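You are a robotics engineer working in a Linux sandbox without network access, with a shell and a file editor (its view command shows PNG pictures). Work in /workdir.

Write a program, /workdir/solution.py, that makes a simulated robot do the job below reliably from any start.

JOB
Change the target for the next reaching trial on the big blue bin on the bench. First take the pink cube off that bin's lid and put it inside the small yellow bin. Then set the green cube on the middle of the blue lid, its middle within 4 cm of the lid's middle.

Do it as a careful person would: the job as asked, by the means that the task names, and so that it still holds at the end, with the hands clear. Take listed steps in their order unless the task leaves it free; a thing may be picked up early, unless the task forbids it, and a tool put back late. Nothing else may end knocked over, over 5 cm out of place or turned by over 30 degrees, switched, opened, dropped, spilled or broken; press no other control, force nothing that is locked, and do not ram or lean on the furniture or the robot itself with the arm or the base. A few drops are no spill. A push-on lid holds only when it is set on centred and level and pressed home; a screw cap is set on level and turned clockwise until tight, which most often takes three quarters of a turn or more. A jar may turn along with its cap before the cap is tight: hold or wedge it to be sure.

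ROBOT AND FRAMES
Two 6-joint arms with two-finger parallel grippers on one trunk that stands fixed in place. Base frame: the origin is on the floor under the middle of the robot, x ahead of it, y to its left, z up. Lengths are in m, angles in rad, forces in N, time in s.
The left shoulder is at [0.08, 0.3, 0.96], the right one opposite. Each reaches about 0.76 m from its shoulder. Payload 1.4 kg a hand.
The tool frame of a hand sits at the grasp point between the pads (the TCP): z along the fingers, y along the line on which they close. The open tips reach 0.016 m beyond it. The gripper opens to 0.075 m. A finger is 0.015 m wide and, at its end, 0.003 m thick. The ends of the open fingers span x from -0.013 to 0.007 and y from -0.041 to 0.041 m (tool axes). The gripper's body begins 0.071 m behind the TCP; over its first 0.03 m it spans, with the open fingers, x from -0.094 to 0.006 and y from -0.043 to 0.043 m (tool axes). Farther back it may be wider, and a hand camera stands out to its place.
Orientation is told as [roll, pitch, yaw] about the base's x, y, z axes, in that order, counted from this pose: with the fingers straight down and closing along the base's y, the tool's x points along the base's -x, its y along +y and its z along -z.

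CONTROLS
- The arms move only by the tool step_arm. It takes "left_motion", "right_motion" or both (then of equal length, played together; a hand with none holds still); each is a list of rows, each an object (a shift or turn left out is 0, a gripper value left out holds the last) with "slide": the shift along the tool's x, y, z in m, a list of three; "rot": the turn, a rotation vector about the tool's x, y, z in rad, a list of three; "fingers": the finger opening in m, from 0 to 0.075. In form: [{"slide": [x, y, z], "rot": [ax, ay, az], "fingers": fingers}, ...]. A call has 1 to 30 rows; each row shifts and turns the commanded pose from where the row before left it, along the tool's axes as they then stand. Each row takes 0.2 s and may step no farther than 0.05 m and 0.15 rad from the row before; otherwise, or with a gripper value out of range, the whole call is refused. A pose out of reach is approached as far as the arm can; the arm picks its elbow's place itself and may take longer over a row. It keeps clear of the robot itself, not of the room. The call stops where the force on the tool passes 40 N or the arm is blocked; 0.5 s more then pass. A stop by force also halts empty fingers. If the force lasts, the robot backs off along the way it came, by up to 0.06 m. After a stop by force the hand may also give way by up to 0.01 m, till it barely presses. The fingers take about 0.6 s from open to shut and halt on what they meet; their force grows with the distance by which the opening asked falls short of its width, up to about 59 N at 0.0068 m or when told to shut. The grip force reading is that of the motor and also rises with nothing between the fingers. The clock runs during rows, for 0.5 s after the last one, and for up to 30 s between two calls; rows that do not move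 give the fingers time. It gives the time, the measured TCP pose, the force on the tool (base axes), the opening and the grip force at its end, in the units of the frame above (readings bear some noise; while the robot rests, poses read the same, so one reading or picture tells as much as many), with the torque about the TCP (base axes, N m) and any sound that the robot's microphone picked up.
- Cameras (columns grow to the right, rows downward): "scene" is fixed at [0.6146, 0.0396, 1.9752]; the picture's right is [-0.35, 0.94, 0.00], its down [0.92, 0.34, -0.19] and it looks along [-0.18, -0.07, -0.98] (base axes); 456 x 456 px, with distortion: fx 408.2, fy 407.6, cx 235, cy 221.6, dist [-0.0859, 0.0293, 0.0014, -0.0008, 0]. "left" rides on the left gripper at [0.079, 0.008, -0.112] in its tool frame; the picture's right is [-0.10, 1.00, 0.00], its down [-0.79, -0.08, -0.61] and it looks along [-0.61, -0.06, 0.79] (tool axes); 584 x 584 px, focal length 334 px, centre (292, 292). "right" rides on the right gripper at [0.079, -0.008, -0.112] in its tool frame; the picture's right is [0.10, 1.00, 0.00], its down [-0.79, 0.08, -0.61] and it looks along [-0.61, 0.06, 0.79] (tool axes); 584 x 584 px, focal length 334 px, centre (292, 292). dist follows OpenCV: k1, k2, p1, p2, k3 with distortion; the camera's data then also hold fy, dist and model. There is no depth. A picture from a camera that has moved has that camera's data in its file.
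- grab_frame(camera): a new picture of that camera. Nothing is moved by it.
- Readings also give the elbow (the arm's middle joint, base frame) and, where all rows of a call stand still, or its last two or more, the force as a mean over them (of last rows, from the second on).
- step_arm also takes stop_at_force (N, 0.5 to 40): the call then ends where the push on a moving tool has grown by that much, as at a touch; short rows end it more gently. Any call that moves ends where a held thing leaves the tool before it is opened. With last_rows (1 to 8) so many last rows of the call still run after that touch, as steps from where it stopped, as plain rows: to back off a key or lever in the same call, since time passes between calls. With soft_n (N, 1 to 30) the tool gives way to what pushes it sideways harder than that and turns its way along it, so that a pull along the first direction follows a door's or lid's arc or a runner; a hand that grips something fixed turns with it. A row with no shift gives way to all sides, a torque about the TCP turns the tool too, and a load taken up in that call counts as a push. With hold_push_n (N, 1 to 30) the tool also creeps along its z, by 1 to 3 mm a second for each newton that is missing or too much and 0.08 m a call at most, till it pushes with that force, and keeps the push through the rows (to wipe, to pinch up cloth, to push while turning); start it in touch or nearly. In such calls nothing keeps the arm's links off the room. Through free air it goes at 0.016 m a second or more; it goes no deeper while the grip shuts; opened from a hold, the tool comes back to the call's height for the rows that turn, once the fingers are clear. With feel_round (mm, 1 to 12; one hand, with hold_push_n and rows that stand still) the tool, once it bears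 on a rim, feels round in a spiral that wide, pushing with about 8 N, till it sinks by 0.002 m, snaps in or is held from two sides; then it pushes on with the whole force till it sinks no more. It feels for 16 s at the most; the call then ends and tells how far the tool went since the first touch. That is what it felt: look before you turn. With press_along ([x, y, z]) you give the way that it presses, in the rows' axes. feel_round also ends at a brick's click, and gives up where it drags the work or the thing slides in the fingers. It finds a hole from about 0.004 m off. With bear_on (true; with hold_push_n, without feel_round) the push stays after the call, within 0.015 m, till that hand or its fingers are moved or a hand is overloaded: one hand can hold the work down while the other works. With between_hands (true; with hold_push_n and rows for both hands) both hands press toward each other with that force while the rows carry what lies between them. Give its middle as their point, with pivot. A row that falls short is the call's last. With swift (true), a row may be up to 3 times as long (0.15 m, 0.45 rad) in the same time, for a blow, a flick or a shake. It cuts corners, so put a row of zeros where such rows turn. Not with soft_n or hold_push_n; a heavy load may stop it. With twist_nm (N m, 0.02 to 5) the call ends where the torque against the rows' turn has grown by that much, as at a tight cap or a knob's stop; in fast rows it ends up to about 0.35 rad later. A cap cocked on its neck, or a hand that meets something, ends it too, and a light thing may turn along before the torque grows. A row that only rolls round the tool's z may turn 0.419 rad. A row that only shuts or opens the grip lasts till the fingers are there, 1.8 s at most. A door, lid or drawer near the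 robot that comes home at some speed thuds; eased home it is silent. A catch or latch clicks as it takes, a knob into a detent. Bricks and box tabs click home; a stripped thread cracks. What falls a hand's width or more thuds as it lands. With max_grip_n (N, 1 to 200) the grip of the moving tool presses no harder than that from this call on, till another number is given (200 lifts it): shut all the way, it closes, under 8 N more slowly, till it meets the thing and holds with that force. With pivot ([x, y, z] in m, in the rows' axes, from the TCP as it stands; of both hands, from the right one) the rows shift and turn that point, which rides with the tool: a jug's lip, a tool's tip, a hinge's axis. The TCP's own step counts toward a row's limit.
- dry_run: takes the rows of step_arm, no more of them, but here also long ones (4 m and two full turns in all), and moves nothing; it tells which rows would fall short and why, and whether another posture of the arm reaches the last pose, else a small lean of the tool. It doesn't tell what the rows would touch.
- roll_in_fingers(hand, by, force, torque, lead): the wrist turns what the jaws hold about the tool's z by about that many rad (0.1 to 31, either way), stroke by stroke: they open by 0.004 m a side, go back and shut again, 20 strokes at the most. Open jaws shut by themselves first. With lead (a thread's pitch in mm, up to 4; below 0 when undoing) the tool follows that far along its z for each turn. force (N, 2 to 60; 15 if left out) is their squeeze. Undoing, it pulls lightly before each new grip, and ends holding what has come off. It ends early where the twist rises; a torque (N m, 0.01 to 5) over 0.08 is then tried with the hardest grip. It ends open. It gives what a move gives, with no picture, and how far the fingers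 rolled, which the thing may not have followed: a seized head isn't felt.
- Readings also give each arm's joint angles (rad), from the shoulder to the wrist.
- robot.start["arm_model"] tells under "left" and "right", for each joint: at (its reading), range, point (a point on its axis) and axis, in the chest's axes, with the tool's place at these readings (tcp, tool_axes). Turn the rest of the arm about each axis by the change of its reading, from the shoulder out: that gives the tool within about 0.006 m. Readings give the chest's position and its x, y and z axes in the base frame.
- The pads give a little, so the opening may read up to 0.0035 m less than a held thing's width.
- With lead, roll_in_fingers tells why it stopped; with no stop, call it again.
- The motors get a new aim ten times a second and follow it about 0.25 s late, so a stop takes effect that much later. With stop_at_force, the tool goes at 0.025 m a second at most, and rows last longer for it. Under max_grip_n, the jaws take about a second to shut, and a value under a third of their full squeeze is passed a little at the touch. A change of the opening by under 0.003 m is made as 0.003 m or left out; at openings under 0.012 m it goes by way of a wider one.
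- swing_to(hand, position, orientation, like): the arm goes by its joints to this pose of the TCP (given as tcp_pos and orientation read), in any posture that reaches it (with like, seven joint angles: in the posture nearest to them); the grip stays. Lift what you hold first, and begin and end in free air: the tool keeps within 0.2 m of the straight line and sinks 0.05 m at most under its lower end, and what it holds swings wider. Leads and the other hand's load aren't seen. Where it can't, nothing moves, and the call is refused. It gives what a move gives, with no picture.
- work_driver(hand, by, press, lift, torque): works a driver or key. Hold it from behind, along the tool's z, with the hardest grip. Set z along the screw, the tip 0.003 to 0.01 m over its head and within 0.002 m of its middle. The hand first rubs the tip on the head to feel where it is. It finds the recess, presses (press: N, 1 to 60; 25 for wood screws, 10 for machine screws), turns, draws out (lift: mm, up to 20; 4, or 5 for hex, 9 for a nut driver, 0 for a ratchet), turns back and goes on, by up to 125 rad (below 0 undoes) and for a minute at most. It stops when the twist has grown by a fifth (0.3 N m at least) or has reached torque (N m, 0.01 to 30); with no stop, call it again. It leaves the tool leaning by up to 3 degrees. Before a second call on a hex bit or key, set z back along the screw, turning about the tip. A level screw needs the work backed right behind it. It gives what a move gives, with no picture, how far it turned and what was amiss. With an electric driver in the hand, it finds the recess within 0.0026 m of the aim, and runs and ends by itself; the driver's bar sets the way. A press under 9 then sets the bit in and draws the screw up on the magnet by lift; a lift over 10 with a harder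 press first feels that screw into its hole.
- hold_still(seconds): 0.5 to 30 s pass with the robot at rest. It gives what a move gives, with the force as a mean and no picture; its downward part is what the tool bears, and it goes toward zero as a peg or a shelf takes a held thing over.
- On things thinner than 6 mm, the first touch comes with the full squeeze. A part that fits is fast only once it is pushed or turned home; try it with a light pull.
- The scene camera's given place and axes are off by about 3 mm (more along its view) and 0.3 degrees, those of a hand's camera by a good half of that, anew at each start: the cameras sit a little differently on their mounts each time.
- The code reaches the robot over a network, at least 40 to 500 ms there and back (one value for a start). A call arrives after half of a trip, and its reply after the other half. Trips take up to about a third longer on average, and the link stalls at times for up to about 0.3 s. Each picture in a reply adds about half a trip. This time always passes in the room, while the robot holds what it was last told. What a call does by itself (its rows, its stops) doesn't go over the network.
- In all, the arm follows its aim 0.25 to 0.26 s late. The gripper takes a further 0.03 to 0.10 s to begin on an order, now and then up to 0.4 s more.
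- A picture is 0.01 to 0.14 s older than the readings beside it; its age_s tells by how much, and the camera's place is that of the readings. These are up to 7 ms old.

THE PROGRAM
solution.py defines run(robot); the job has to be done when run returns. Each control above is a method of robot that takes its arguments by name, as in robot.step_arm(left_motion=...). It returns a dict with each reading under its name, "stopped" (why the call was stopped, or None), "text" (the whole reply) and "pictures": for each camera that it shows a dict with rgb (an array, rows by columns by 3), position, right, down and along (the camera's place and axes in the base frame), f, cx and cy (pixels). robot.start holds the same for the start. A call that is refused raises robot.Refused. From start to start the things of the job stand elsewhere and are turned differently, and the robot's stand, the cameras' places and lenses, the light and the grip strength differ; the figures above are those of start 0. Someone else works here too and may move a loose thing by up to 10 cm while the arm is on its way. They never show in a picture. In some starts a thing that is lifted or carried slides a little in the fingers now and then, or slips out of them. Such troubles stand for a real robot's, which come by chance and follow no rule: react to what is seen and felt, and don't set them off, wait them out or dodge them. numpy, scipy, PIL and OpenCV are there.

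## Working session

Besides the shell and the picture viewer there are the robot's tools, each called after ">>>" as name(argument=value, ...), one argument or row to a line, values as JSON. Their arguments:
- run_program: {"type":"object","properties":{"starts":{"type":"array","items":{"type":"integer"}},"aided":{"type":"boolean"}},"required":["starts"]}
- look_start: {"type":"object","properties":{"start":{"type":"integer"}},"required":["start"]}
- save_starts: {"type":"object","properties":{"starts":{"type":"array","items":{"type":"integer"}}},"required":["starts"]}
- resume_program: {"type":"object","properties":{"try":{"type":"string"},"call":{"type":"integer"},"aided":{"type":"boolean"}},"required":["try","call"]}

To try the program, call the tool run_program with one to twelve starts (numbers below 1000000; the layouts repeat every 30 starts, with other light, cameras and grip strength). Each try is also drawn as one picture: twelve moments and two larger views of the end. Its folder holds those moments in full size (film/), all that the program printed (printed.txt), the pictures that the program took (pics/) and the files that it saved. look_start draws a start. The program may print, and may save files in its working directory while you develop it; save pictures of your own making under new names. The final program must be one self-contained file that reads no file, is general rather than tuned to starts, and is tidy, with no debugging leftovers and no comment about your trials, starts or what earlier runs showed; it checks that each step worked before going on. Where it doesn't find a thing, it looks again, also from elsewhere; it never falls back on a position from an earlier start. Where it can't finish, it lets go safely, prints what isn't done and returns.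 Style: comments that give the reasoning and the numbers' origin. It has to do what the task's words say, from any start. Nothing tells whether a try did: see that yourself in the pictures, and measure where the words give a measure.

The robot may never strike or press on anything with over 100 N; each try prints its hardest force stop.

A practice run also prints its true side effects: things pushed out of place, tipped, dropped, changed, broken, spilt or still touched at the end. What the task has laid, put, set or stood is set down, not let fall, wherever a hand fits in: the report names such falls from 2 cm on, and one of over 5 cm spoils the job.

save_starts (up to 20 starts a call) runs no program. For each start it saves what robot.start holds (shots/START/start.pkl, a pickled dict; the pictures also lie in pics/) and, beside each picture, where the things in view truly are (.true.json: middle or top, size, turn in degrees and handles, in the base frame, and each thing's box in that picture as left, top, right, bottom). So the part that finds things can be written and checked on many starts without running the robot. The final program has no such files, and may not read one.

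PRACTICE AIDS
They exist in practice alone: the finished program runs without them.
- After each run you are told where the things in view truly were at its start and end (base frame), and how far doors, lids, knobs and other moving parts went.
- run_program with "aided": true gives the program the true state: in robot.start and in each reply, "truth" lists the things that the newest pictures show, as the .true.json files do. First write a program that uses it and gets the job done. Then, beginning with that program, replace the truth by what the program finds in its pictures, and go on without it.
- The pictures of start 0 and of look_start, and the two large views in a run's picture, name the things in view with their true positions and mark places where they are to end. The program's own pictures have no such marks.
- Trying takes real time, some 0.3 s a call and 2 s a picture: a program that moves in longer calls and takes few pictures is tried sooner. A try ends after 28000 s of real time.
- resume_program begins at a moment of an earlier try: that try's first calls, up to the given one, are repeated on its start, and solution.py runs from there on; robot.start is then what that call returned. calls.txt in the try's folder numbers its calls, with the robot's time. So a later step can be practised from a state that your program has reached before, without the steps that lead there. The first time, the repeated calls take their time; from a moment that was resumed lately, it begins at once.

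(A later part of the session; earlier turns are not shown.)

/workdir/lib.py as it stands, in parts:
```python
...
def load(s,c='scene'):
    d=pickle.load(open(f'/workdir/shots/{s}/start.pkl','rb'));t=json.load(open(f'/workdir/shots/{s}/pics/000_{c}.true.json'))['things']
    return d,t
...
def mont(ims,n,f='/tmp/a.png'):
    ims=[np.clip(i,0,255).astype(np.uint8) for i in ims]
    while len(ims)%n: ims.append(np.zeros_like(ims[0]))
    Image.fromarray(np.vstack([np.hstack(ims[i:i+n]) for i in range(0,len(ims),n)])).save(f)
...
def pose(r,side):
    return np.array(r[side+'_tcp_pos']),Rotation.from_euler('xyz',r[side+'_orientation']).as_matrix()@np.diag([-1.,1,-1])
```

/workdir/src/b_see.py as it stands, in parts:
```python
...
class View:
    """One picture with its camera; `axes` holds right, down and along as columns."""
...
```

```bash
cd /workdir && cat src/b_see.py
```

```text
# ---------------------------------------------------------------- pictures

def lid_ring(inset, z):
    """Points round the lid's outline, close enough together to be cut off at a camera's plane."""
    core, radius = LID_HALF - LID_CORNER, LID_CORNER - inset
    corners = []
    for quarter, sign in enumerate([(1, 1), (-1, 1), (-1, -1), (1, -1)]):
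        angle = np.linspace(0, np.pi / 2, 7) + quarter * np.pi / 2
        corners.append(core * sign + radius * np.c_[np.cos(angle), np.sin(angle)])
    ring = np.vstack([np.vstack([a, np.linspace(a[-1], b[0], 12)])
                      for a, b in zip(corners, corners[1:] + corners[:1])])
    return np.c_[ring, np.full(len(ring), z)]


def block(low, high):
    return np.where(CORNERS > 0, high, low)


def blue_bin_parts():
    """Convex pieces that together give the outline: lid, latches, tapering tub."""
    return [np.vstack([lid_ring(0.006, RIM_Z), lid_ring(0, RIM_Z - 0.008), lid_ring(0, 1.032)]),
            block([-0.07, -0.318, 1.035], [0.07, 0.318, 1.055]),
            np.vstack([lid_ring(0.02, 1.03), lid_ring(0.035, 0.9), lid_ring(0.05, BENCH_Z)])]


def yellow_bin_parts():
    """Convex pieces: the tub up to the lip, the back wall and the two side walls."""
    x, y = BOX_HALF
    heights = np.linspace(BENCH_Z, BOX_TOP_Z, 5)

    def piece(xs, ys, zs):
        points = np.array(list(itertools.product(xs, ys, zs)))
        # The walls lean in by 5 mm toward the foot.
        points[:, :2] *= 1 - 0.005 / BOX_HALF * ((BOX_TOP_Z - points[:, 2:]) / (BOX_TOP_Z - BENCH_Z))
        return points
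    along = np.linspace(-x, x, 12)
    return [piece(along, [-y, y], [BENCH_Z, BOX_LIP_Z]), piece([-x, -x + 0.004], [-y, y], heights),
            piece(along, [-y, -y + 0.004], heights), piece(along, [y - 0.004, y], heights)]


BLUE_BIN, YELLOW_BIN = blue_bin_parts(), yellow_bin_parts()
# The cubes' edges are rounded by about 3 mm.
CUBE_POINTS = np.vstack([CORNERS * (CUBE / 2 - 0.002 * (1 - axis)) for axis in np.eye(3)])


class View:
    """One picture with its camera; `axes` holds right, down and along as columns."""

    def __init__(self, picture):
        self.rgb = cv2.GaussianBlur(np.asarray(picture["rgb"], np.float32), (0, 0), 0.7)
        self.pos = np.array(picture["position"], float)
        axes = np.array([picture["right"], picture["down"], picture["along"]], float).T
        self.axes = Rotation.from_matrix(axes).as_matrix()
        self.focal = np.array([picture["f"], picture.get("fy", picture["f"])], float)
        self.centre = np.array([picture["cx"], picture["cy"]], float) - 0.5
        self.dist = np.array(picture.get("dist", np.zeros(5)), float)
        self.hidden = np.zeros(self.rgb.shape[:2], np.uint8)

    def project(self, points):
        """Pixels of those points that lie in front of the camera."""
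        p = (np.atleast_2d(points) - self.pos) @ self.axes
        p = p[p[:, 2] > 0.015]
        xy = p[:, :2] / p[:, 2:]
        k1, k2, p1, p2, k3 = self.dist
        x, y = np.clip(xy.T, -1, 1)  # the lens formula holds only inside the picture
        r2 = x * x + y * y
        bent = np.c_[2 * p1 * x * y + p2 * (r2 + 2 * x * x), p1 * (r2 + 2 * y * y) + 2 * p2 * x * y]
        return (xy * (1 + r2 * (k1 + r2 * (k2 + r2 * k3)))[:, None] + bent) * self.focal + self.centre

    def flat(self, pixels):
        """Pixels as directions (x/z, y/z), free of the lens's distortion."""
        xy = (np.atleast_2d(pixels) - self.centre) / self.focal
        return cv2.undistortPoints(xy[:, None].astype(np.float64), np.eye(3), self.dist)[:, 0]

    def on_level(self, pixels, z):
        xy = self.flat(pixels)
        rays = np.c_[xy, np.ones(len(xy))] @ self.axes.T
        return self.pos + rays * ((z - self.pos[2]) / rays[:, 2:])

    def cover(self, parts, grow=0):
        """Mask of what these convex pieces cover, grown by so many pixels."""
        mask = np.zeros(self.rgb.shape[:2], np.uint8)
        for part in parts:
            pixels = self.project(part)
            if len(pixels) > 2:
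                cv2.fillConvexPoly(mask, cv2.convexHull(np.round(pixels).astype(np.int32)), 1)
        return dilate(mask, grow)

    def contrast(self, a, b):
        """Colour channel a against channel b, nearly free of brightness."""
        a, b = self.rgb[..., "rgb".index(a)], self.rgb[..., "rgb".index(b)]
        return (a - b) / (a + b + 12)

    def outline(self, mask, skip=0):
        """Directions along the mask's outer border, but not where it is cut off or hidden."""
        contours = cv2.findContours(mask, cv2.RETR_EXTERNAL, cv2.CHAIN_APPROX_NONE)[0]
        pixels = np.vstack([c[:, 0] for c in contours] + [np.zeros((0, 2), int)])
        inside = ((pixels > 2) & (pixels < np.array(mask.shape[::-1]) - 3)).all(1)
        pixels = pixels[inside & ((self.hidden | skip)[pixels[:, 1], pixels[:, 0]] == 0)]
        pixels = pixels[::len(pixels) // 200 + 1]
        return self.flat(pixels) if len(pixels) else np.zeros((0, 2))


def dilate(mask, pixels):
    size = 2 * int(pixels) + 1
    return cv2.dilate(mask, cv2.getStructuringElement(cv2.MORPH_ELLIPSE, (size, size)))


def blobs(mask, least):
    """The connected parts of a mask that have at least so many pixels, largest first."""
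    count, labels, stats, _ = cv2.connectedComponentsWithStats(mask.astype(np.uint8))
    area = stats[:, cv2.CC_STAT_AREA]
    return [(labels == i).astype(np.uint8) for i in sorted(range(1, count), key=lambda i: -area[i])
            if area[i] >= least]


def pixels_of(mask):
    return np.argwhere(mask)[:, ::-1]


def filled(mask):
    hull = np.zeros_like(mask)
    return cv2.fillConvexPoly(hull, cv2.convexHull(pixels_of(mask).astype(np.int32)), 1)


def outline_error(directions, parts, pos, axes):
    """How far (rad) each direction lies outside the outline of the pieces, for a camera at pos."""
    error = np.full(len(directions), 1.0)
    for part in parts:
        p = (part - pos) @ axes
        p = p[p[:, 2] > 0.015]
        if len(p) < 3:
            continue
        xy = p[:, :2] / p[:, 2:]
        hull = xy[cv2.convexHull(xy.astype(np.float32), returnPoints=False)[:, 0]]
        edge = np.roll(hull, -1, 0) - hull
        normal = np.c_[edge[:, 1], -edge[:, 0]] / (np.hypot(*edge.T)[:, None] + 1e-12)
        error = np.minimum(error, (directions @ normal.T - (hull * normal).sum(1)).max(1))
    return error


def robust_fit(errors, guess, spread, scales=(20, 6, 2)):
    """Fit outline errors (px) round a guess; `spread` is how far each unknown may be expected off.

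    Stray border points lose their say as the scale shrinks. Neighbouring points err alike, so
    each counts for less than one.
    """
    x = np.zeros(len(guess))
    for scale in scales:
        def residuals(x):
            e = errors(guess + x * spread) / scale
            return np.r_[np.sign(e) * np.sqrt(np.log1p(e * e)) * 0.66, x]
        x = least_squares(residuals, x, max_nfev=30, ftol=1e-3, xtol=1e-3).x
    return guess + x * spread


def agreement(errors, pixels=2.5):
    return float(np.mean(np.abs(errors) < pixels)) if len(errors) else 0.0


def blue_mask(view, least):
    """The lid's blue scores about 0.4, its rim in glare 0.1, a bluish wall up to 0.15."""
    mask = (view.contrast("b", "r") > least) & (view.contrast("g", "r") > 0.65 * least)
    return cv2.morphologyEx(mask.astype(np.uint8), cv2.MORPH_OPEN, np.ones((3, 3), np.uint8))


def yellow_mask(view):
    """Yellow has far less blue in it than the wooden bench, whose score is taken from the picture."""
    score, warmth = view.contrast("g", "b"), view.contrast("r", "g")
    wood = (warmth > 0.04) & (score > 0.07) & (score < 0.28) & (view.rgb[..., 0] > 120)
    level = np.clip(np.median(score[wood]) + 0.12, 0.23, 0.33) if wood.sum() > 500 else 0.28
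    return ((score > level) & (warmth > -0.03)).astype(np.uint8)


def outer_outline(view, mask):
    """The outline without the bays that glare, or things lying in front, cut into a mask."""
    core = cv2.erode(filled(mask), np.ones((13, 13), np.uint8), borderValue=0)
    return view.outline(mask, core)


def fit_thing(view, mask, directions, parts, z):
    """Place and turn of a thing of known shape in the fixed camera, or None if it doesn't fit."""
    if len(directions) < 40:
        return None
    seen = view.on_level(pixels_of(mask)[::5], z)[:, :2].astype(np.float32)
    middle, _, angle = cv2.minAreaRect(seen)

    def errors(x):
        pieces = [Thing(np.r_[x[:2], 0], x[2]).to_base(part) for part in parts]
        return outline_error(directions, pieces, view.pos, view.axes) * view.focal[0] + 0.5
    fits = [robust_fit(errors, np.r_[middle, np.radians(angle) + quarter * np.pi / 2], np.r_[0.2, 0.2, 0.5])
            for quarter in range(4)]
    best = min(fits, key=lambda x: np.log1p(errors(x)**2).sum())
    return Thing(np.r_[best[:2], 0], wrap(best[2])) if agreement(errors(best)) > 0.55 else None


def find_lid(view):
    for seed in blobs(blue_mask(view, 0.16), 1500):
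        # Another blue bin may stand on the floor behind the robot.
        if view.on_level(pixels_of(seed).mean(0), RIM_Z)[0, 0] > 0.3:
            mask = blobs(blue_mask(view, 0.05) & dilate(filled(seed), 14), 1)[0]
            lid = fit_thing(view, mask, outer_outline(view, mask), BLUE_BIN, RIM_Z)
            if lid is not None:
                return lid
    return None


def find_box(view, lid):
    view.hidden |= view.cover([lid.to_base(part) for part in BLUE_BIN], 3)
    for mask in blobs(yellow_mask(view), 400)[:3]:
        box = fit_thing(view, mask, view.outline(mask), YELLOW_BIN, BOX_LIP_Z)
        if box is not None:
            return box
    return None


def cube_score(view, colour):
    """Positive on the cube's colour; negative on lid, bench, walls and the yellow bin."""
    if colour == "pink":
        return np.minimum(view.contrast("r", "g") - 0.03, view.contrast("r", "g") + 1.6 * view.contrast("b", "g") - 0.06)
    return np.minimum(view.contrast("g", "b") - 0.04, 2 * (view.contrast("g", "r") + 0.005))


def cube_mask(view, seed):
    """Grow a patch of the cube's colour to the whole cube, its pale top and stripe included.

    Each pixel near the patch goes to whichever is nearer in colour, the patch or the ring round it.
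    """
    hull = filled(seed)
    size = np.sqrt(hull.sum())
    near = dilate(hull, 3 + 0.35 * size) > 0
    ring = (dilate(hull, 6 + 0.45 * size) > 0) & ~near
    logs = np.log(view.rgb + 12)
    light = logs.mean(-1, keepdims=True)
    look = np.concatenate([logs - light, 0.2 * light], -1)

    def distance(samples):
        samples = samples[::len(samples) // 400 + 1]
        return cKDTree(samples).query(look[near], k=5)[0].mean(1)
    inner = cv2.erode(hull, np.ones((3, 3), np.uint8)) > 0
    mask = np.zeros_like(seed)
    mask[near] = distance(look[inner & (view.hidden == 0) | (seed > 0)]) < distance(look[ring])
    mask = cv2.morphologyEx(mask | seed, cv2.MORPH_OPEN, np.ones((5, 5), np.uint8))
    return filled(max(blobs(mask, 1) or [seed], key=lambda b: (b & seed).sum()))


def hand_parts(opening):
    """Convex pieces of the gripper in the tool frame, as they stand before its own camera."""
    y = opening / 2
    parts = [block([-0.094, -0.046, -0.16], [-0.005, 0.046, -0.071]),
             block([-0.02, -0.05, -0.078], [0.006, 0.05, -0.066])]
    for side in (-1, 1):
        parts.append(np.vstack([block([-0.010, y, 0.016], [0.004, y + 0.002, 0.016]),
                                block([-0.094, y, -0.071], [0.006, y + 0.023, -0.06])]) * [1, side, 1])
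    return parts


@dataclass
class Sighting:
    """What one picture of a hand's camera tells."""
    twist: np.ndarray      # true turn of the hand against its reading, a rotation vector
    shift: np.ndarray      # true place of the TCP against its reading
    stage: Thing           # the lid or the yellow bin
    stage_share: float     # share of its outline that fits
    cube: Thing = None
    cube_share: float = 0.0


def fit_hand_view(view, tcp, prior, parts, stage_outline, stage_spread, cube_outline=None):
    """Fit the hand's error, the stage and the cube to one picture, starting from `prior`.

    The readings are off by some millimetres and 2 to 6 degrees. The stage's far-flung outline
    fixes the turn; the cube's size and its resting height fix its place.
    """
    with_cube = cube_outline is not None
    guess = np.r_[prior.twist, prior.shift, prior.stage.pos[:2], prior.stage.yaw]
    spread = np.r_[0.045, 0.045, 0.045, 0.004, 0.004, 0.005, stage_spread]
    if with_cube:
        guess, spread = np.r_[guess, prior.cube.pos, prior.cube.yaw], np.r_[spread, 0.05, 0.05, 0.0015, 0.25]

    def both(x):
        R = turn(x[:3])
        pos, axes = tcp + x[3:6] + R @ (view.pos - tcp), R @ view.axes
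        pieces = [Thing(np.r_[x[6:8], 0], x[8]).to_base(part) for part in parts]
        found = [outline_error(stage_outline, pieces, pos, axes)]
        if with_cube:
            found.append(outline_error(cube_outline, [Thing(x[9:12], x[12]).to_base(CUBE_POINTS)], pos, axes))
        return [e * view.focal[0] + 0.5 for e in found]
    x = robust_fit(lambda x: np.concatenate(both(x)), guess, spread, scales=(40, 12, 3))
    errors = both(x)
    seen = Sighting(x[:3], x[3:6], Thing(np.r_[x[6:8], 0], x[8]), agreement(errors[0], 4))
    if with_cube:
        seen.cube, seen.cube_share = Thing(x[9:12], x[12]), agreement(errors[1], 3)
    return seen
```

```bash
cd /workdir && cat src/collect.py; cat lib.py; cat t12.py; cat t13.py; cat t8.py
```

```text
import pickle
def pose(r,side):
    return np.array(r[side+'_tcp_pos']),Rotation.from_euler('xyz',r[side+'_orientation']).as_matrix()@np.diag([-1.,1,-1])
def rows(p0,R0_,p1,R1,dl=0.03,da=0.1,n=None):
    rv=rotvec(R0_.T@R1)
    n=n or max(1,int(np.ceil(max(np.linalg.norm(p1-p0)/dl,np.linalg.norm(rv)/da))))
    out=[];R=R0_.copy();st=turn(rv/n)
    for i in range(n):
        out.append({'slide':(R.T@(p1-p0)/n).tolist(),'rot':(rv/n).tolist()});R=R@st
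    return out
def run(robot):
    log=[];T=robot.start['truth'];last={}
    K={s:Kinematics(robot.start,s) for s in('left','right')}
    cmd={s:pose(robot.start,s) for s in('left','right')}
    def go(side,p,R,f=None,**kw):
        p=np.array(p,float);rr=rows(*cmd[side],p,R)
        if f is not None:
            rr[0]['fingers']=f;rr+=[{}]*3
        r=robot.step_arm(**{side+'_motion':rr},**kw)
        cmd[side]=(p,R);a,b=pose(r,side);last[side]=r
        print(side,'cmd',p.round(3),'err',np.round(a-p,4),np.round(np.degrees(rotvec(b@R.T)),2),r['stopped'],'slack %.3f'%K[side].slack(p,R))
    def pic(c,tag):
        r=robot.grab_frame(camera=c);log.append(dict(tag=tag,cam=c,pic=r['pictures'][c],truth=T,reading=last.get(c)))
    rad=np.radians
    for side,sg in(('left',1),('right',-1)):
        p,R=cmd[side]
        if p[2]<1.0: go(side,[p[0]-.02,p[1],1.0],tool_axes(0.,rad(80)))
        go(side,[.27,sg*.45,1.12],tool_axes(sg*rad(30),rad(60)))
    pic('scene','park')
    cu=[t for t in T if t['name']=='cube'];pn=[t for t in T if t['name']=='rover bin lid panel'][0]['top'];yb=[t for t in T if t['name']=='cube bin'][0]
    lid=Thing(np.array([pn[0],pn[1]-.008,0]),0)
    def plan(side,c,align=True):
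        az,th,cz,cx=[a.ravel() for a in np.meshgrid(np.radians(np.arange(-90,91,5.)),np.radians(np.arange(24,80,1.5)),[.008,.012,.016],[-.002,.002,.006])]
        R=tool_axes(az,th);p=np.array(c)-R[...,2]*cz[:,None]-R[...,0]*cx[:,None]
        ok=K[side].slack(p,R)>.004
        az,th,cz,cx,R,p=[a[ok] for a in(az,th,cz,cx,R,p)]
        B=np.vstack([hand_balls(.06),[.087,.009*(1 if side=='left' else -1),-.122,.014]])
        D=lid_distance(lid,p[:,None]+np.einsum('nij,kj->nki',R,B[:,:3]))-B[:,3]
        tip=D[:,:4].min(1);oth=D[:,4:].min(1);mis=np.abs(wrap(az,np.pi/2))*align
        cost=(np.maximum(.007-tip,0)/.003)**2+(np.maximum(.016-oth,0)/.005)**2+(mis/.3)**2+((cz-.008)/.008)**2+((cx+.002)/.008)**2+((th-1.0)/.5)**2
        i=cost.argmin();return p[i],R[i],-tool_axes(az[i],rad(55))[:,2]
    go('right',[.36,-.3,1.14],tool_axes(rad(10),rad(52)));pic('right','survey')
    for tag,c in(('pink',cu[0]['centre']),('green',cu[1]['centre']),('mid',[pn[0],pn[1],1.051])):
        p,R,b=plan('right',c,tag!='mid')
        go('right',p+.075*b,R);pic('right',tag+'_far')
        go('right',p+.035*b,R);pic('right',tag+'_near')
        if tag=='green':
            go('right',p+.012*b,R);pic('right',tag+'_at')
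        go('right',p+.075*b,R)
    go('right',[.36,-.3,1.14],tool_axes(rad(10),rad(52)),f=.03);pic('right','shut')
    go('right',[.27,-.45,1.12],tool_axes(-rad(30),rad(60)))
    go('left',[.38,.2,1.14],tool_axes(rad(-20),rad(50)));pic('left','survey')
    p,R,b=plan('left',cu[0]['centre'])
    go('left',p+.085*b,R);pic('left','pink_far')
    h=rad(yb['yaw']-90);c=np.array(yb['centre'])
    go('left',[c[0]-.03,c[1],1.10],tool_axes(h,rad(42)),f=.03);pic('left','box_far')
    go('left',[c[0]-.01,c[1],.97],tool_axes(h,rad(62)));pic('left','box_near')
    go('left',[c[0]+.02*np.cos(h),c[1]+.02*np.sin(h),.91],tool_axes(h,rad(66)));pic('left','box_at')
    pickle.dump(log,open('log.pkl','wb'))
import pickle,json,glob,time,sys
exec(open('/workdir/src/a_geom.py').read()+open('/workdir/src/b_see.py').read())
from PIL import Image
def load(s,c='scene'):
    d=pickle.load(open(f'/workdir/shots/{s}/start.pkl','rb'));t=json.load(open(f'/workdir/shots/{s}/pics/000_{c}.true.json'))['things']
    return d,t
def truth(t):
    cu=[x for x in t if x['name']=='cube'];pn=[x for x in t if x['name']=='rover bin lid panel'][0]['top'];b=[x for x in t if x['name']=='cube bin'][0]
    return Thing(np.array([pn[0],pn[1]-.008,0]),0),Thing(np.r_[b['centre'][:2],0],np.radians(b['yaw']-90)),[Thing(np.array(c['centre'])-[0,0,.0005],np.radians(c['yaw'])) for c in cu]
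def mont(ims,n,f='/tmp/a.png'):
    ims=[np.clip(i,0,255).astype(np.uint8) for i in ims]
    while len(ims)%n: ims.append(np.zeros_like(ims[0]))
    Image.fromarray(np.vstack([np.hstack(ims[i:i+n]) for i in range(0,len(ims),n)])).save(f)
def draw(im,mask,col):
    cv2.drawContours(im,cv2.findContours(mask,cv2.RETR_EXTERNAL,cv2.CHAIN_APPROX_NONE)[0],-1,col,1)
np.set_printoptions(precision=1,suppress=True,linewidth=200)
def pose(r,side):
    return np.array(r[side+'_tcp_pos']),Rotation.from_euler('xyz',r[side+'_orientation']).as_matrix()@np.diag([-1.,1,-1])
from lib import *
t0=time.time();n=0
for f in sorted(glob.glob('runs/007_*/log.pkl'))[:int(sys.argv[1])]:
    print(f)
    for e in pickle.load(open(f,'rb')):
        if e['cam']=='scene' or e['tag'] in('shut','survey','box_far','mid_far'): continue
        L,B,C=truth(e['truth'])
        v=View(e['pic']);p,R=pose(e['reading'],e['cam'])
        v.hidden=v.cover([q@R.T+p for q in hand_parts(e['reading'][e['cam']+'_opening'])],9)
        col=e['tag'].split('_')[0];z=np.zeros(3);n+=1
        if col=='box':
            m=blobs(yellow_mask(v),500)[0]
            s=fit_hand_view(v,p,Sighting(z,z,B,0),YELLOW_BIN,v.outline(m),[.002,.002,.01]);S=B
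        else:
            co=None;c=None
            m=sum(blobs(blue_mask(v,.18)&~v.hidden,300))
            if col!='mid':
                c=C[0 if col=='pink' else 1]
                cm=cube_mask(v,blobs(cube_score(v,col)>0,100)[0]);co=v.outline(cm)
                v.hidden|=dilate(cm,5)
            v.hidden=dilate(v.hidden,2)
            s=fit_hand_view(v,p,Sighting(z,z,L,0,c),BLUE_BIN,outer_outline(v,m),[.002,.002,.005],co);S=L
        print('%5s %-10s'%(e['cam'],e['tag']),'twist',np.degrees(s.twist),'shift',s.shift*1e3,'stage',(s.stage.pos-S.pos)[:2]*1e3,'%.2f'%s.stage_share,*(['cube',(s.cube.pos-c.pos)*1e3,'%.0f %.2f'%(np.degrees(s.cube.yaw),s.cube_share)] if s.cube else []))
print((time.time()-t0)/n)
from lib import *
ims=[]
for st,cam,tag in [(25,'right','pink_far'),(11,'right','green_near'),(0,'left','pink_far'),(1,'left','box_at'),(25,'right','mid_near'),(11,'left','pink_far')]:
    for e in pickle.load(open(f'runs/007_start{st}/log.pkl','rb')):
        if (e['cam'],e['tag'])!=(cam,tag): continue
        L,B,C=truth(e['truth'])
        v=View(e['pic']);p,R=pose(e['reading'],e['cam']);im=e['pic']['rgb'].copy()
        v.hidden=v.cover([q@R.T+p for q in hand_parts(e['reading'][e['cam']+'_opening'])],9)
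        col=e['tag'].split('_')[0];z=np.zeros(3)
        if col=='box':
            m=blobs(yellow_mask(v),500)[0];o=v.outline(m);P=YELLOW_BIN
            s=fit_hand_view(v,p,Sighting(z,z,B,0),P,o,[.002,.002,.01]);S=B
        else:
            co=None;c=None
            m=sum(blobs(blue_mask(v,.18)&~v.hidden,300))
            if col!='mid':
                c=C[0 if col=='pink' else 1]
                cm=cube_mask(v,blobs(cube_score(v,col)>0,100)[0]);co=v.outline(cm)
                v.hidden|=dilate(cm,5)
            v.hidden=dilate(v.hidden,2);o=outer_outline(v,m);P=BLUE_BIN
            s=fit_hand_view(v,p,Sighting(z,z,L,0,c),P,o,[.002,.002,.005],co);S=L
        draw(im,v.cover([S.to_base(q) for q in P]),(255,255,255))
        Rr=turn(s.twist);v.pos=p+s.shift+Rr@(v.pos-p);v.axes=Rr@v.axes
        draw(im,v.cover([s.stage.to_base(q) for q in P]),(0,255,0))
        if s.cube: draw(im,v.cover([s.cube.to_base(CUBE_POINTS)]),(0,255,0))
        for q in o*v.focal+v.centre: cv2.circle(im,tuple(int(x) for x in q),2,(255,0,0),-1)
        ims.append(im[::-1,::-1][150:])
mont(ims,3)
from lib import *
E=[];t0=time.time()
for s in range(90):
    d,t=load(s);L,B,C=truth(t);v=View(d['pictures']['scene'])
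    for side in('left','right'):
        p=np.array(d[side+'_tcp_pos']);v.hidden|=v.cover([block(p+[-.12,-.06,0],p+[.13,.06,.3])],2)
    l=find_lid(v);b=find_box(v,l or L)
    e=np.r_[(l.pos-L.pos)[:2]*1e3,np.degrees(wrap(l.yaw,np.pi))] if l else np.full(3,np.nan)
    f=np.r_[(b.pos-B.pos)[:2]*1e3,np.degrees(wrap(b.yaw-B.yaw))] if b else np.full(3,np.nan)
    E.append(np.r_[e,f])
    if not(np.abs(e).max()<10 and np.abs(f[:2]).max()<13 and abs(f[2])<4): print(s,e,f)
print(np.nanmedian(E,0),np.nanmedian(np.abs(E),0)*1.48,time.time()-t0)
```

```bash
cd /workdir && cat > t14.py <<'E'
from lib import *
st=sys.argv[1]
ims=[]
for e in pickle.load(open(f'runs/007_start{st}/log.pkl','rb')):
    im=cv2.resize(e['pic']['rgb'],(390,390),interpolation=cv2.INTER_AREA)
    if e['cam']!='scene': im=im[::-1,::-1].copy()
    cv2.putText(im,e['cam']+' '+e['tag'],(5,15),0,.5,(255,255,255),1);ims.append(im)
mont(ims,4)
E
python t14.py 1; python t12.py 8 | head -120
```

```text
runs/007_start0/log.pkl
right pink_far   twist [-1.   2.6 -1.6] shift [ -1.8  -0.2 -14.5] stage [0.5 0. ] 0.97 cube [-7.4  2.4  1.1] -2 1.00
right pink_near  twist [-0.5  2.3 -1.8] shift [  0.1  -2.  -11.1] stage [-0.   0.5] 0.96 cube [-4.5 -0.9  0.3] -1 1.00
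right green_far  twist [0.9 1.2 3.7] shift [-3.4  0.8 -7.4] stage [ 0.9 -0.2] 0.80 cube [-5.7  1.3  0.9] 3 1.00
right green_near twist [1.3 1.5 2. ] shift [-3.1  1.2 -6.3] stage [ 0.8 -0.3] 0.78 cube [-5.2  1.1  0.8] 3 1.00
right green_at   twist [1.5 1.7 1.7] shift [-1.5  1.2 -5.5] stage [ 0.4 -0.3] 0.86 cube [-3.5  0.7  0.6] 2 1.00
right mid_near   twist [0.9 3.4 1.9] shift [-0.   0.6 -4.5] stage [ 0.  -0.2] 0.95
 left pink_far   twist [-2.4 -8.2  0.1] shift [-3.9 -0.2 33.2] stage [1. 0.] 0.99 cube [-2.5 13.3  1. ] 5 1.00
 left box_near   twist [ 0.3 -2.5 -1.3] shift [-4.1  0.1  4.9] stage [ 1. -0.] 0.88
 left box_at     twist [-0.2 -2.4 -1.1] shift [-4.7  0.6  4.4] stage [ 1.2 -0.2] 0.82
runs/007_start1/log.pkl
right pink_far   twist [ 0.2 -1.5 -1.4] shift [ 0.7  3.8 -0.9] stage [-0.2 -0.9] 0.88 cube [ 1.1 -0.2  2.1] -1 0.94
right pink_near  twist [ 0.7 -0.9  0.9] shift [0.3 5.8 2.6] stage [-0.1 -1.5] 0.85 cube [3.9 2.7 3.7] 0 0.89
right green_far  twist [ 0.2 -2.5  1.8] shift [-1.8 -0.  -0.6] stage [0.5 0. ] 0.82 cube [-0.4 -0.1  1.3] 1 1.00
right green_near twist [ 0.4 -2.   1.4] shift [-1.4 -0.   1.3] stage [0.4 0. ] 0.83 cube [ 1.8 -1.3  1. ] 2 1.00
right green_at   twist [ 0.2 -2.1  1.6] shift [-0.7  0.5  1.1] stage [ 0.2 -0.1] 0.76 cube [16.  -1.2  0.6] 6 1.00
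right mid_near   twist [-0.3 -0.7  2.5] shift [-0.4  0.9  5.7] stage [ 0.1 -0.2] 0.91
 left pink_far   twist [ 1.5  2.7 -1.9] shift [ -0.2   1.7 -19.4] stage [ 0.1 -0.4] 0.82 cube [-7.6 -2.7  2.7] 0 0.87
 left box_near   twist [-1.9  2.5  1.1] shift [-8.9 -4.7 -6.1] stage [2.2 1.2] 0.93
 left box_at     twist [-5.2  3.3 -0.2] shift [ -0.2  -3.8 -10.6] stage [0. 1.] 0.32
runs/007_start11/log.pkl
right pink_far   twist [-0.2  1.1 -0.3] shift [ 0.6  0.4 -5.5] stage [-0.1 -0.1] 0.99 cube [ 0.8 -2.   1.9] 0 1.00
right pink_near  twist [-0.2  1.2  0.3] shift [-0.2  0.1 -5.4] stage [ 0. -0.] 0.99 cube [-1.1 -2.4  1.5] -4 1.00
right green_far  twist [ 2.4  1.3 -6.6] shift [-15.   -0.7  -4.3] stage [3.8 0.2] 0.44 cube [-17.8  -8.9   1.2] -6 1.00
right green_near twist [-1.8 -0.9 14.7] shift [-12.9  -3.   -4.9] stage [3.3 0.8] 0.74 cube [-15.6   3.1   1.7] 17 1.00
right green_at   twist [-1.6 -0.9 16.3] shift [-14.9  -2.5  -4.3] stage [3.8 0.6] 0.74 cube [-18.5   2.    1.6] 19 1.00
right mid_near   twist [-0.3  1.3  0.7] shift [-0.7  0.2  0.2] stage [ 0.2 -0. ] 0.98
 left pink_far   twist [ 5.   3.  -0.8] shift [ -9.2   5.  -25.8] stage [ 2.3 -1.3] 0.88 cube [-9.  -0.1  2.1] 4 0.84
 left box_near   twist [ 0.7  2.8 -1.4] shift [-4.7  2.8 -5.6] stage [ 1.2 -0.7] 0.83
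 left box_at     twist [ 0.   2.9 -1.4] shift [-5.8  3.9 -5. ] stage [ 1.5 -1. ] 0.79
runs/007_start15/log.pkl
right pink_far   twist [ 1.2  1.2 -2. ] shift [-0.7  2.3 -5.2] stage [ 0.2 -0.6] 0.99 cube [1.  1.5 1.4] -0 1.00
right pink_near  twist [ 1.3  1.5 -2.1] shift [ 0.5  0.7 -4.4] stage [-0.1 -0.2] 0.99 cube [ 5.6 -0.   1.3] 1 1.00
right green_far  twist [ 2.6 -0.1 -0.7] shift [-2.   1.3 -4.5] stage [ 0.5 -0.3] 0.87 cube [1.4 0.6 0.1] 2 1.00
right green_near twist [ 2.1 -0.1  1.9] shift [-1.8  0.7 -2.9] stage [ 0.4 -0.2] 0.87 cube [1.9 1.1 0.3] 5 1.00
right green_at   twist [2.2 0.1 1.7] shift [-0.3  0.6 -1.2] stage [ 0.1 -0.2] 0.96 cube [4.9 0.8 0.2] 4 1.00
right mid_near   twist [2.5 1.  0.7] shift [ 0.3  0.3 -2. ] stage [-0.1 -0.1] 1.00
 left pink_far   twist [ 1.6 -0.9 -2. ] shift [-0.9  2.5 -8.3] stage [ 0.2 -0.6] 0.88 cube [-8.9  2.8  1.4] 1 0.86
 left box_near   twist [-0.1  0.5 -0.8] shift [-6.1 -0.3 -2.7] stage [1.5 0.1] 0.88
 left box_at     twist [-0.5  0.4 -0.6] shift [-7.1 -0.5 -1.5] stage [1.8 0.1] 0.91
runs/007_start25/log.pkl
right pink_far   twist [-4.7  7.2 -5.5] shift [  1.   -5.  -33.6] stage [-0.3  1.3] 0.92 cube [ 5.6 -2.2  2.4] -6 1.00
right pink_near  twist [-1.7  1.4 -3. ] shift [-0.7 -2.4 -7.7] stage [0.2 0.6] 0.90 cube [-2.2  0.1 -0.2] 1 1.00
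right green_far  twist [-0.2  3.4 -0.7] shift [ -0.6   1.  -17.1] stage [ 0.2 -0.3] 0.97 cube [ 1.5 -0.   0.9] 1 1.00
right green_near twist [-0.5  0.9 -0.6] shift [-2.5  1.3 -1.7] stage [ 0.6 -0.3] 0.82 cube [-3.4  0.8 -0. ] 2 1.00
right green_at   twist [-0.8  3.1  1. ] shift [-0.4  0.2 -8.2] stage [ 0.1 -0. ] 0.98 cube [1.1 0.5 0.8] 3 1.00
right mid_near   twist [-1.2  5.4 -0.2] shift [-0.3 -0.1 -6.3] stage [0.1 0. ] 0.45
 left pink_far   twist [-1.  -0.6 -0.5] shift [ 0.2 -2.9 -9.4] stage [-0.   0.7] 0.91 cube [-11.5  -0.6  -0.2] -4 0.94
 left box_near   twist [-1.  -0.4  2.3] shift [-5.6 -1.4 -5.1] stage [1.4 0.4] 0.91
 left box_at     twist [-1.1 -0.4  2.6] shift [-6.2 -1.3 -4.9] stage [1.5 0.3] 0.94
runs/007_start37/log.pkl
right pink_far   twist [-2.3 -2.7 -1.9] shift [ 0.5  0.1 -1.1] stage [-0.1 -0. ] 0.86 cube [-3.4  0.1  0.7] -0 0.93
right pink_near  twist [-2.  -1.7 -0.9] shift [0.5 4.4 4.4] stage [-0.1 -1.1] 0.88 cube [1.1 3.4 3.1] 0 0.91
right green_far  twist [-3.  -2.2  1.4] shift [-0.4  0.5 -2.9] stage [ 0.1 -0.1] 0.86 cube [-0.9  2.5  0.4] 3 1.00
right green_near twist [-2.8 -1.6  1. ] shift [-0.1 -0.1 -0.8] stage [0. 0.] 0.91 cube [1.  0.4 0.6] 2 1.00
right green_at   twist [-2.8 -1.6  0.8] shift [ 0.1 -0.   0.1] stage [-0.  0.] 0.84 cube [ 1.8 -0.2  0.4] 2 1.00
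right mid_near   twist [-2.7 -0.9  1.8] shift [-0.2  0.5  2.9] stage [ 0.1 -0.1] 0.94
 left pink_far   twist [-0.8 -2.3 -0.6] shift [-3.7  2.9 -2.3] stage [ 0.9 -0.8] 0.80 cube [-8.7  9.  -0.4] -0 0.87
 left box_near   twist [-1.5 -0.3 -0.9] shift [-7.  -3.4  1.8] stage [1.8 0.9] 0.87
 left box_at     twist [-1.9 -0.6 -0.5] shift [-8.2 -3.2  1.9] stage [2.  0.8] 0.91
runs/007_start39/log.pkl
right pink_far   twist [-3.  -0.7  1.4] shift [-1.4  4.6 -4.8] stage [ 0.4 -1.2] 0.94 cube [-3.8  1.3  1.6] -2 1.00
right pink_near  twist [-2.7 -0.1  3.4] shift [ 0.1  5.2 -3.2] stage [-0.  -1.3] 0.93 cube [-1.1  2.5  2.2] 3 1.00
right green_far  twist [-1.3 -1.1  3.7] shift [-1.9  1.  -5.1] stage [ 0.5 -0.2] 0.81 cube [-1.7 -0.4  0.8] 1 1.00
right green_near twist [-1.4 -0.9  4.1] shift [-4.5 -0.5 -2.6] stage [1.1 0.1] 0.80 cube [-5.1 -2.   1.7] 1 1.00
right green_at   twist [-1.2 -0.8  2.5] shift [-1.6  0.2 -2.8] stage [ 0.4 -0. ] 0.94 cube [-2.7 -1.4  1.1] 1 1.00
right mid_near   twist [-1.9  0.1  4.2] shift [ 0.5  1.2 -1.6] stage [-0.1 -0.3] 0.99
 left pink_far   twist [-1.   1.2 -1.6] shift [ 0.3 -0.2 -2.3] stage [-0.1  0.1] 0.91 cube [-0.4 -4.7  1.5] 2 1.00
 left box_near   twist [-2.   0.9 -1.2] shift [-5.7 -2.2  0.5] stage [1.4 0.6] 0.86
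 left box_at     twist [-2.   0.7 -1.2] shift [-7.  -2.2  1.1] stage [1.8 0.6] 0.72
runs/007_start4/log.pkl
right pink_far   twist [-6.  -1.   0.3] shift [ -0.8   1.7 -10.4] stage [ 0.2 -0.4] 0.95 cube [-6.1  3.   1.9] -1 1.00
right pink_near  twist [-5.4 -0.4  2.1] shift [-1.1  3.6 -6.9] stage [ 0.3 -0.9] 0.76 cube [-1.9  5.9  2.8] 0 1.00
right green_far  twist [-4.  -0.4  2.9] shift [ -3.2   1.  -10.2] stage [ 0.8 -0.3] 0.82 cube [-7.1  2.   1.1] 1 1.00
right green_near twist [-5.5 -0.4 10.8] shift [-20.   -6.7  -3.8] stage [5.  1.7] 0.77 cube [-23.4  -1.7   3.4] 8 0.98
right green_at   twist [-4.   0.2  1.8] shift [-2.  -0.4 -7.7] stage [0.5 0.1] 0.89 cube [-7.2 -0.4  1.6] 2 1.00
right mid_near   twist [-4.5  1.8  2.5] shift [-0.6  0.4 -1.2] stage [ 0.1 -0.1] 0.95
 left pink_far   twist [ 1.5 -1.6 -0.9] shift [ 0.6  0.1 -6.3] stage [-0.1 -0. ] 0.89 cube [-5.9  4.   1.2] 1 0.93
 left box_near   twist [ 0.4 -0.5 -1.3] shift [-6.  -0.2 -0.3] stage [1.5 0. ] 0.89
 left box_at     twist [ 0.2 -1.  -1.3] shift [-7.7 -0.1 -0. ] stage [1.9 0. ] 0.91
0.13626030087471008
```

View /tmp/a.png

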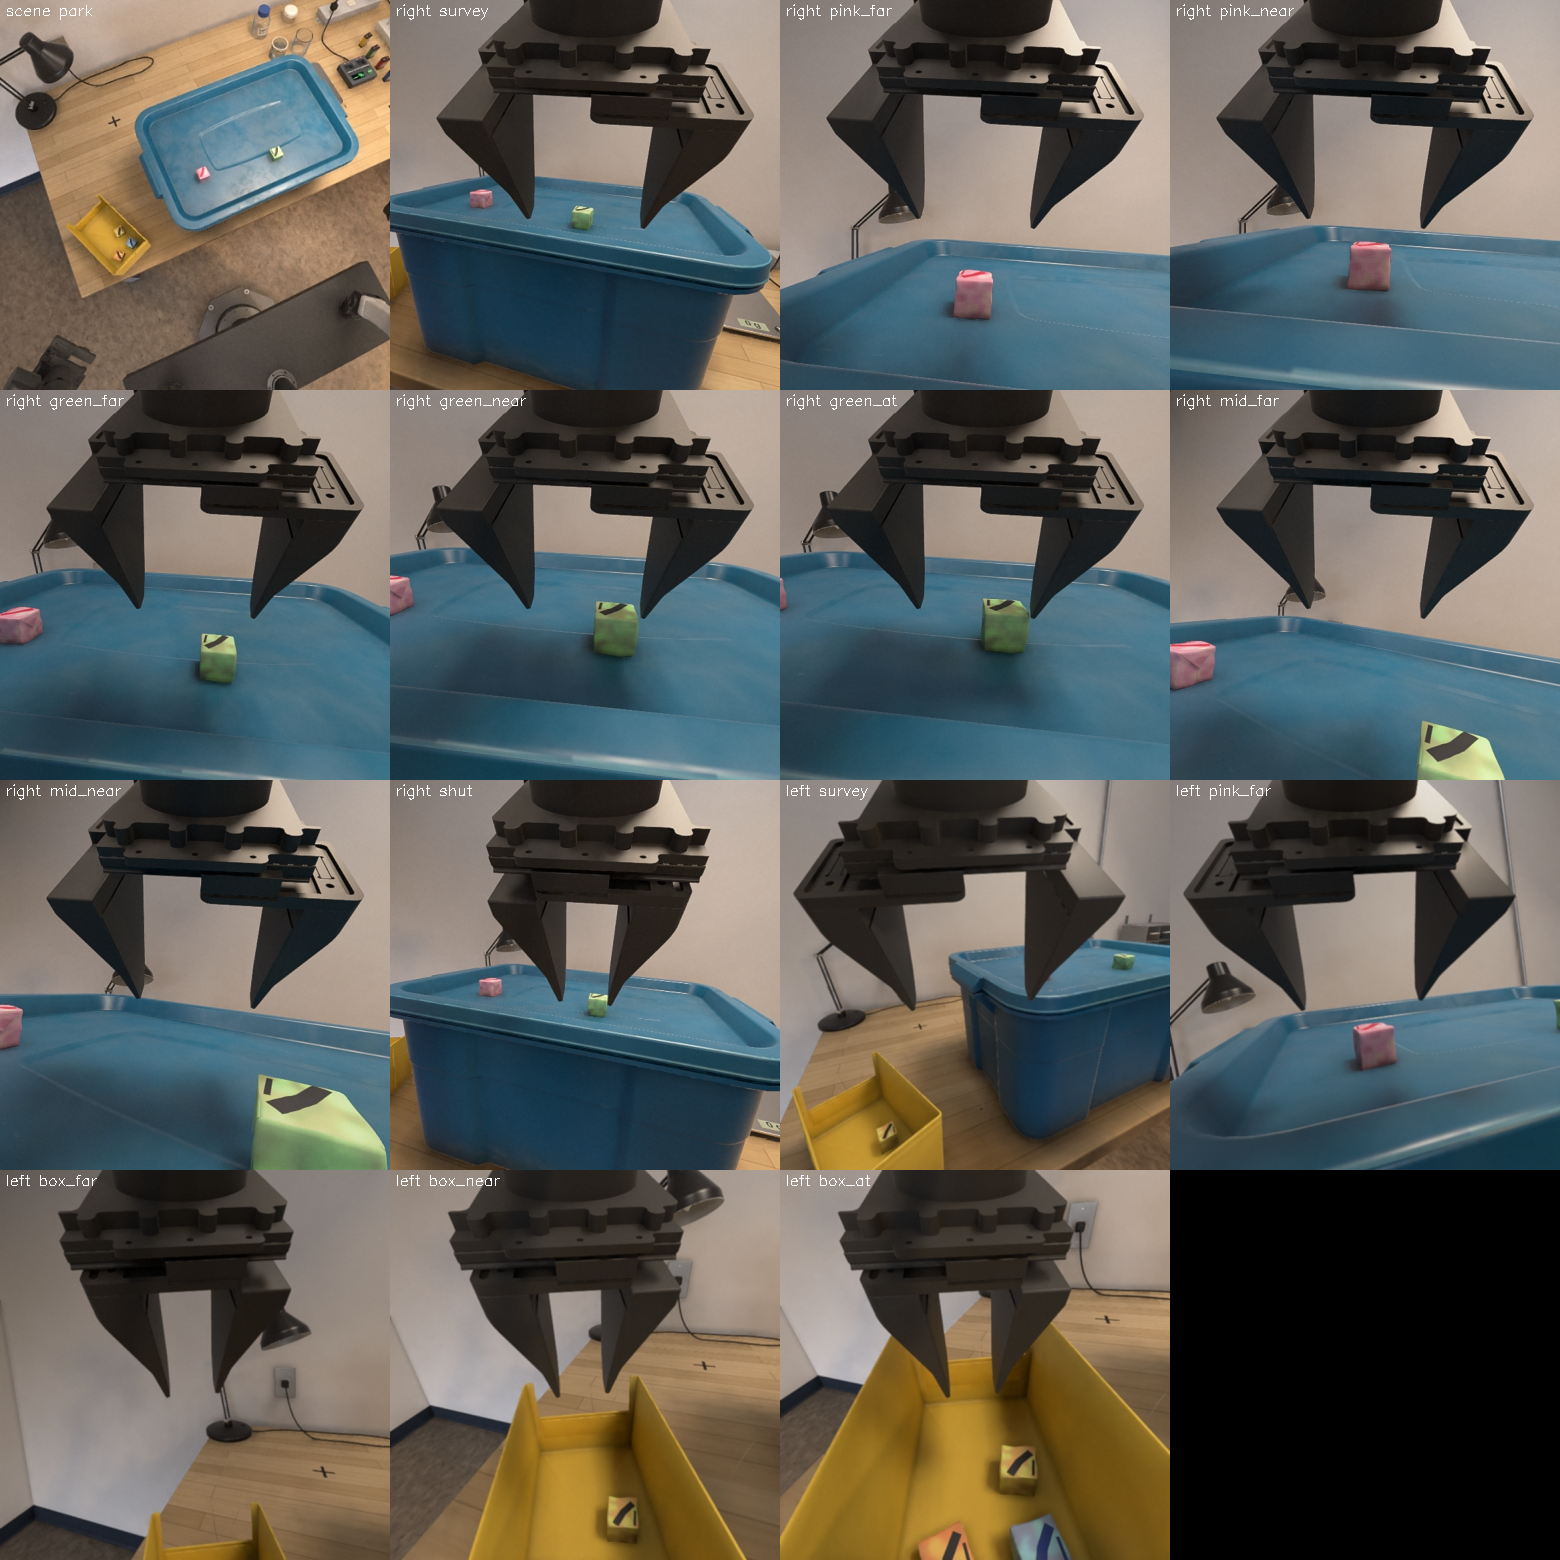

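```bash
cd /workdir && cat > t15.py <<'E'
from lib import *
for f in sorted(glob.glob('runs/007_*/log.pkl')):
    out=[]
    for e in pickle.load(open(f,'rb')):
        if e['cam']=='scene': continue
        v=View(e['pic']);p,R=pose(e['reading'],e['cam'])
        m=R.T@(v.pos-p)
        out.append('%s:%s'%(e['tag'],np.round((m-[.079,.008*(1 if e['cam']=='left' else -1),-.112])*1e3).astype(int).tolist()))
    print(f,*out)
e=pickle.load(open(f,'rb'))[3]
print({k:v for k,v in e['pic'].items() if k!='rgb'});print({k:v for k,v in e['reading'].items() if k not in('truth','pictures')})
E
python t15.py; cat runs/007_start25/printed.txt | head -40
```

```text
runs/007_start0/log.pkl survey:[-1, -1, -1] pink_far:[1, -1, 0] pink_near:[0, -1, 1] green_far:[-1, 0, -1] green_near:[-1, 0, -1] green_at:[-1, 0, -1] mid_far:[-2, 0, -3] mid_near:[-1, 0, -1] shut:[-1, 0, -1] survey:[0, 0, 0] pink_far:[4, 2, 4] box_far:[-1, -1, 0] box_near:[-1, -1, 0] box_at:[0, -1, 0]
runs/007_start1/log.pkl survey:[-1, 1, -1] pink_far:[-1, 1, 0] pink_near:[-1, 1, 0] green_far:[-1, 1, 0] green_near:[-1, 1, -1] green_at:[-1, 0, -1] mid_far:[-1, 1, -1] mid_near:[-1, 1, 0] shut:[-1, 1, 0] survey:[0, 1, -1] pink_far:[4, 1, 1] box_far:[0, 1, 0] box_near:[-1, 1, 0] box_at:[-2, 1, -4]
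runs/007_start11/log.pkl survey:[-1, 0, -1] pink_far:[-1, 0, -1] pink_near:[0, 0, -1] green_far:[0, 0, -1] green_near:[-1, 0, -1] green_at:[-1, 0, -1] mid_far:[-1, 0, -1] mid_near:[0, 0, 0] shut:[-1, 0, -1] survey:[-1, -1, 0] pink_far:[1, 0, 1] box_far:[-1, 0, 0] box_near:[-1, 0, 0] box_at:[-1, 0, 0]
runs/007_start15/log.pkl survey:[-1, 0, -1] pink_far:[-1, 1, 0] pink_near:[-1, 1, 0] green_far:[-1, 0, -1] green_near:[-1, 1, -1] green_at:[-1, 1, -1] mid_far:[-1, 1, -1] mid_near:[-1, 1, 0] shut:[-1, 1, -1] survey:[0, 0, 0] pink_far:[0, 1, 0] box_far:[0, 1, 0] box_near:[0, 1, 0] box_at:[-1, 1, 0]
runs/007_start25/log.pkl survey:[-1, 0, -1] pink_far:[-2, -1, -2] pink_near:[-2, 0, -2] green_far:[0, 0, 1] green_near:[-2, -1, -6] green_at:[-1, 0, -1] mid_far:[0, -1, 2] mid_near:[0, 0, 0] shut:[0, -1, -1] survey:[0, 0, 0] pink_far:[0, -1, 1] box_far:[0, -1, 1] box_near:[-1, 0, 0] box_at:[-1, -1, 0]
runs/007_start37/log.pkl survey:[-1, 1, -1] pink_far:[0, 1, -1] pink_near:[-1, 1, 0] green_far:[0, 1, -1] green_near:[-1, 1, -1] green_at:[-1, 1, -1] mid_far:[-1, 0, 0] mid_near:[0, 1, 0] shut:[-1, 1, -1] survey:[0, 0, -1] pink_far:[-1, 1, -1] box_far:[0, 1, 0] box_near:[0, 0, 0] box_at:[0, 0, 0]
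runs/007_start39/log.pkl survey:[-1, 0, -1] pink_far:[-1, 0, -1] pink_near:[0, 0, -1] green_far:[0, 0, -1] green_near:[0, 0, 0] green_at:[0, 0, -1] mid_far:[-1, 0, -1] mid_near:[0, 0, -1] shut:[0, 0, -1] survey:[0, -1, 0] pink_far:[-1, 0, 0] box_far:[0, -2, 0] box_near:[0, -1, 0] box_at:[0, -1, 0]
runs/007_start4/log.pkl survey:[-1, 1, -1] pink_far:[-1, 1, -1] pink_near:[0, 1, -1] green_far:[0, 0, -1] green_near:[0, 1, -1] green_at:[0, 1, -1] mid_far:[-1, 1, 1] mid_near:[-1, 1, -2] shut:[-1, 1, -1] survey:[1, 0, -1] pink_far:[0, 0, -1] box_far:[1, 0, -1] box_near:[1, 0, -1] box_at:[1, 0, 0]
{'position': array([ 0.3, -0. ,  1.1]), 'right': array([-0.2,  1. , -0.1]), 'down': array([0.2, 0.1, 1. ]), 'along': array([ 1. ,  0.1, -0.2]), 'f': 334.4, 'cx': 292.0, 'cy': 292.0, 'age_s': 0.037}
{'stopped': None, 'text': "time: 10.9\nleft_tcp_pos: [0.2679, 0.4499, 1.117]\nleft_orientation: [0.005, -0.504, 0.524]\nleft_force: [0.7, -0.8, -0.7]\nleft_moment: [0.03, 0.09, 0.02]\nleft_opening: 0.0749\nleft_finger_force: 0.0\nleft_joint angles: [-0.639, -0.218, 0.0, 1.484, 1.374, 1.52, -0.101]\nleft_elbow: [0.03, 0.278, 1.2183]\nright_tcp_pos: [0.4644, 0.0008, 1.0839]\nright_orientation: [-0.012, -0.743, 0.098]\nright_force: [6.2, 7.7, 4.9]\nright_moment: [-0.05, 0.05, -0.03]\nright_opening: 0.0749\nright_finger_force: 0.1\nright_joint angles: [0.738, 0.621, 0.0, 0.688, 1.204, 1.998, 0.504]\nright_elbow: [0.1881, -0.183, 1.1751]\nright joints allow a turn about the tool's z of: [1.571, -2.618]\nchest position: [-0.0001, 0.0, 0.96]\nchest axes: [[1.0, 0.0, 0.0], [0.0, 1.0, 0.0], [0.0, 0.0, 1.0]]", 'time': 10.9, 'left_tcp_pos': [0.2679, 0.4499, 1.117], 'left_orientation': [0.005, -0.504, 0.524], 'left_force': [0.7, -0.8, -0.7], 'left_moment': [0.03, 0.09, 0.02], 'left_opening': 0.0749, 'left_finger_force':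 0.0, 'left_joint angles': [-0.639, -0.218, 0.0, 1.484, 1.374, 1.52, -0.101], 'left_elbow': [0.03, 0.278, 1.2183], 'right_tcp_pos': [0.4644, 0.0008, 1.0839], 'right_orientation': [-0.012, -0.743, 0.098], 'right_force': [6.2, 7.7, 4.9], 'right_moment': [-0.05, 0.05, -0.03], 'right_opening': 0.0749, 'right_finger_force': 0.1, 'right_joint angles': [0.738, 0.621, 0.0, 0.688, 1.204, 1.998, 0.504], 'right_elbow': [0.1881, -0.183, 1.1751], "right joints allow a turn about the tool's z of": [1.571, -2.618], 'chest position': [-0.0001, 0.0, 0.96], 'chest axes': [[1.0, 0.0, 0.0], [0.0, 1.0, 0.0], [0.0, 0.0, 1.0]]}
left cmd [0.377 0.303 1.   ] err [-0.0001  0.0008 -0.0043] [0.17 1.12 0.26] None slack 0.028
left cmd [0.27 0.45 1.12] err [ 0.0009 -0.0001 -0.0047] [0.14 0.45 0.28] None slack 0.017
right cmd [ 0.288 -0.3    1.   ] err [-0.0006 -0.0002 -0.0037] [-0.    0.78  0.17] None slack 0.029
right cmd [ 0.27 -0.45  1.12] err [-0.0003  0.0014 -0.0017] [-0.1  -0.17 -0.14] None slack 0.017
right cmd [ 0.36 -0.3   1.14] err [-0.0036 -0.0006 -0.0016] [-0.07  0.7  -0.63] None slack 0.028
right cmd [ 0.544 -0.08   1.125] err [-0.0055 -0.0048  0.0106] [ 1.12 -1.8   0.49] None slack -0.006
right cmd [ 0.567 -0.08   1.092] err [-0.0052 -0.0017 -0.0105] [-0.63  1.3   0.24] None slack 0.002
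right cmd [ 0.544 -0.08   1.125] err [-0.0047 -0.0064  0.008 ] [ 0.79 -1.39  0.39] None slack -0.006
right cmd [ 0.521 -0.3    1.121] err [ 0.0214 -0.0046  0.0168] [-0.21 -7.91  0.11] None slack -0.006
right cmd [ 0.544 -0.3    1.088] err [-0.0031 -0.0032 -0.0101] [-0.15  1.49  0.19] None slack 0.004
right cmd [ 0.557 -0.3    1.069] err [-0.0061 -0.0036 -0.0001] [-0.19  0.23  0.16] None slack 0.007
right cmd [ 0.521 -0.3    1.121] err [ 0.0191 -0.0043  0.0184] [-0.21 -7.8   0.11] None slack -0.006
right cmd [ 0.615 -0.258  1.119] err [-0.0071 -0.0065  0.0055] [-0.13 -0.59 -0.23] None slack -0.000
right cmd [ 0.636 -0.251  1.086] err [-0.0054 -0.0069 -0.0001] [-0.16  0.13  0.49] None slack 0.004
right cmd [ 0.615 -0.258  1.119] err [-0.0028 -0.0038 -0.004 ] [-0.02  0.06  0.23] None slack -0.000
right cmd [ 0.36 -0.3   1.14] err [-0.0015 -0.0045  0.    ] [ 0.24 -0.06  0.66] None slack 0.028
right cmd [ 0.27 -0.45  1.12] err [-0.0012 -0.006   0.0032] [-0.71 -0.75  0.75] None slack 0.017
left cmd [0.38 0.2  1.14] err [-0.0029  0.0005 -0.0028] [0.32 0.62 0.54] None slack 0.036
left cmd [ 0.537 -0.069  1.129] err [-0.0008  0.0009  0.004 ] [-0.44 -0.23 -0.34] None slack 0.001
left cmd [0.562 0.262 1.1  ] err [-0.0005 -0.0001  0.0059] [ 0.13 -0.81  0.12] None slack 0.037
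left cmd [0.582 0.262 0.97 ] err [ 0.     -0.0025  0.0025] [ 0.68 -0.44 -0.29] None slack 0.019
left cmd [0.611 0.267 0.91 ] err [ 0.0014 -0.0007  0.005 ] [ 0.3  -0.76  0.03] None slack 0.003
```

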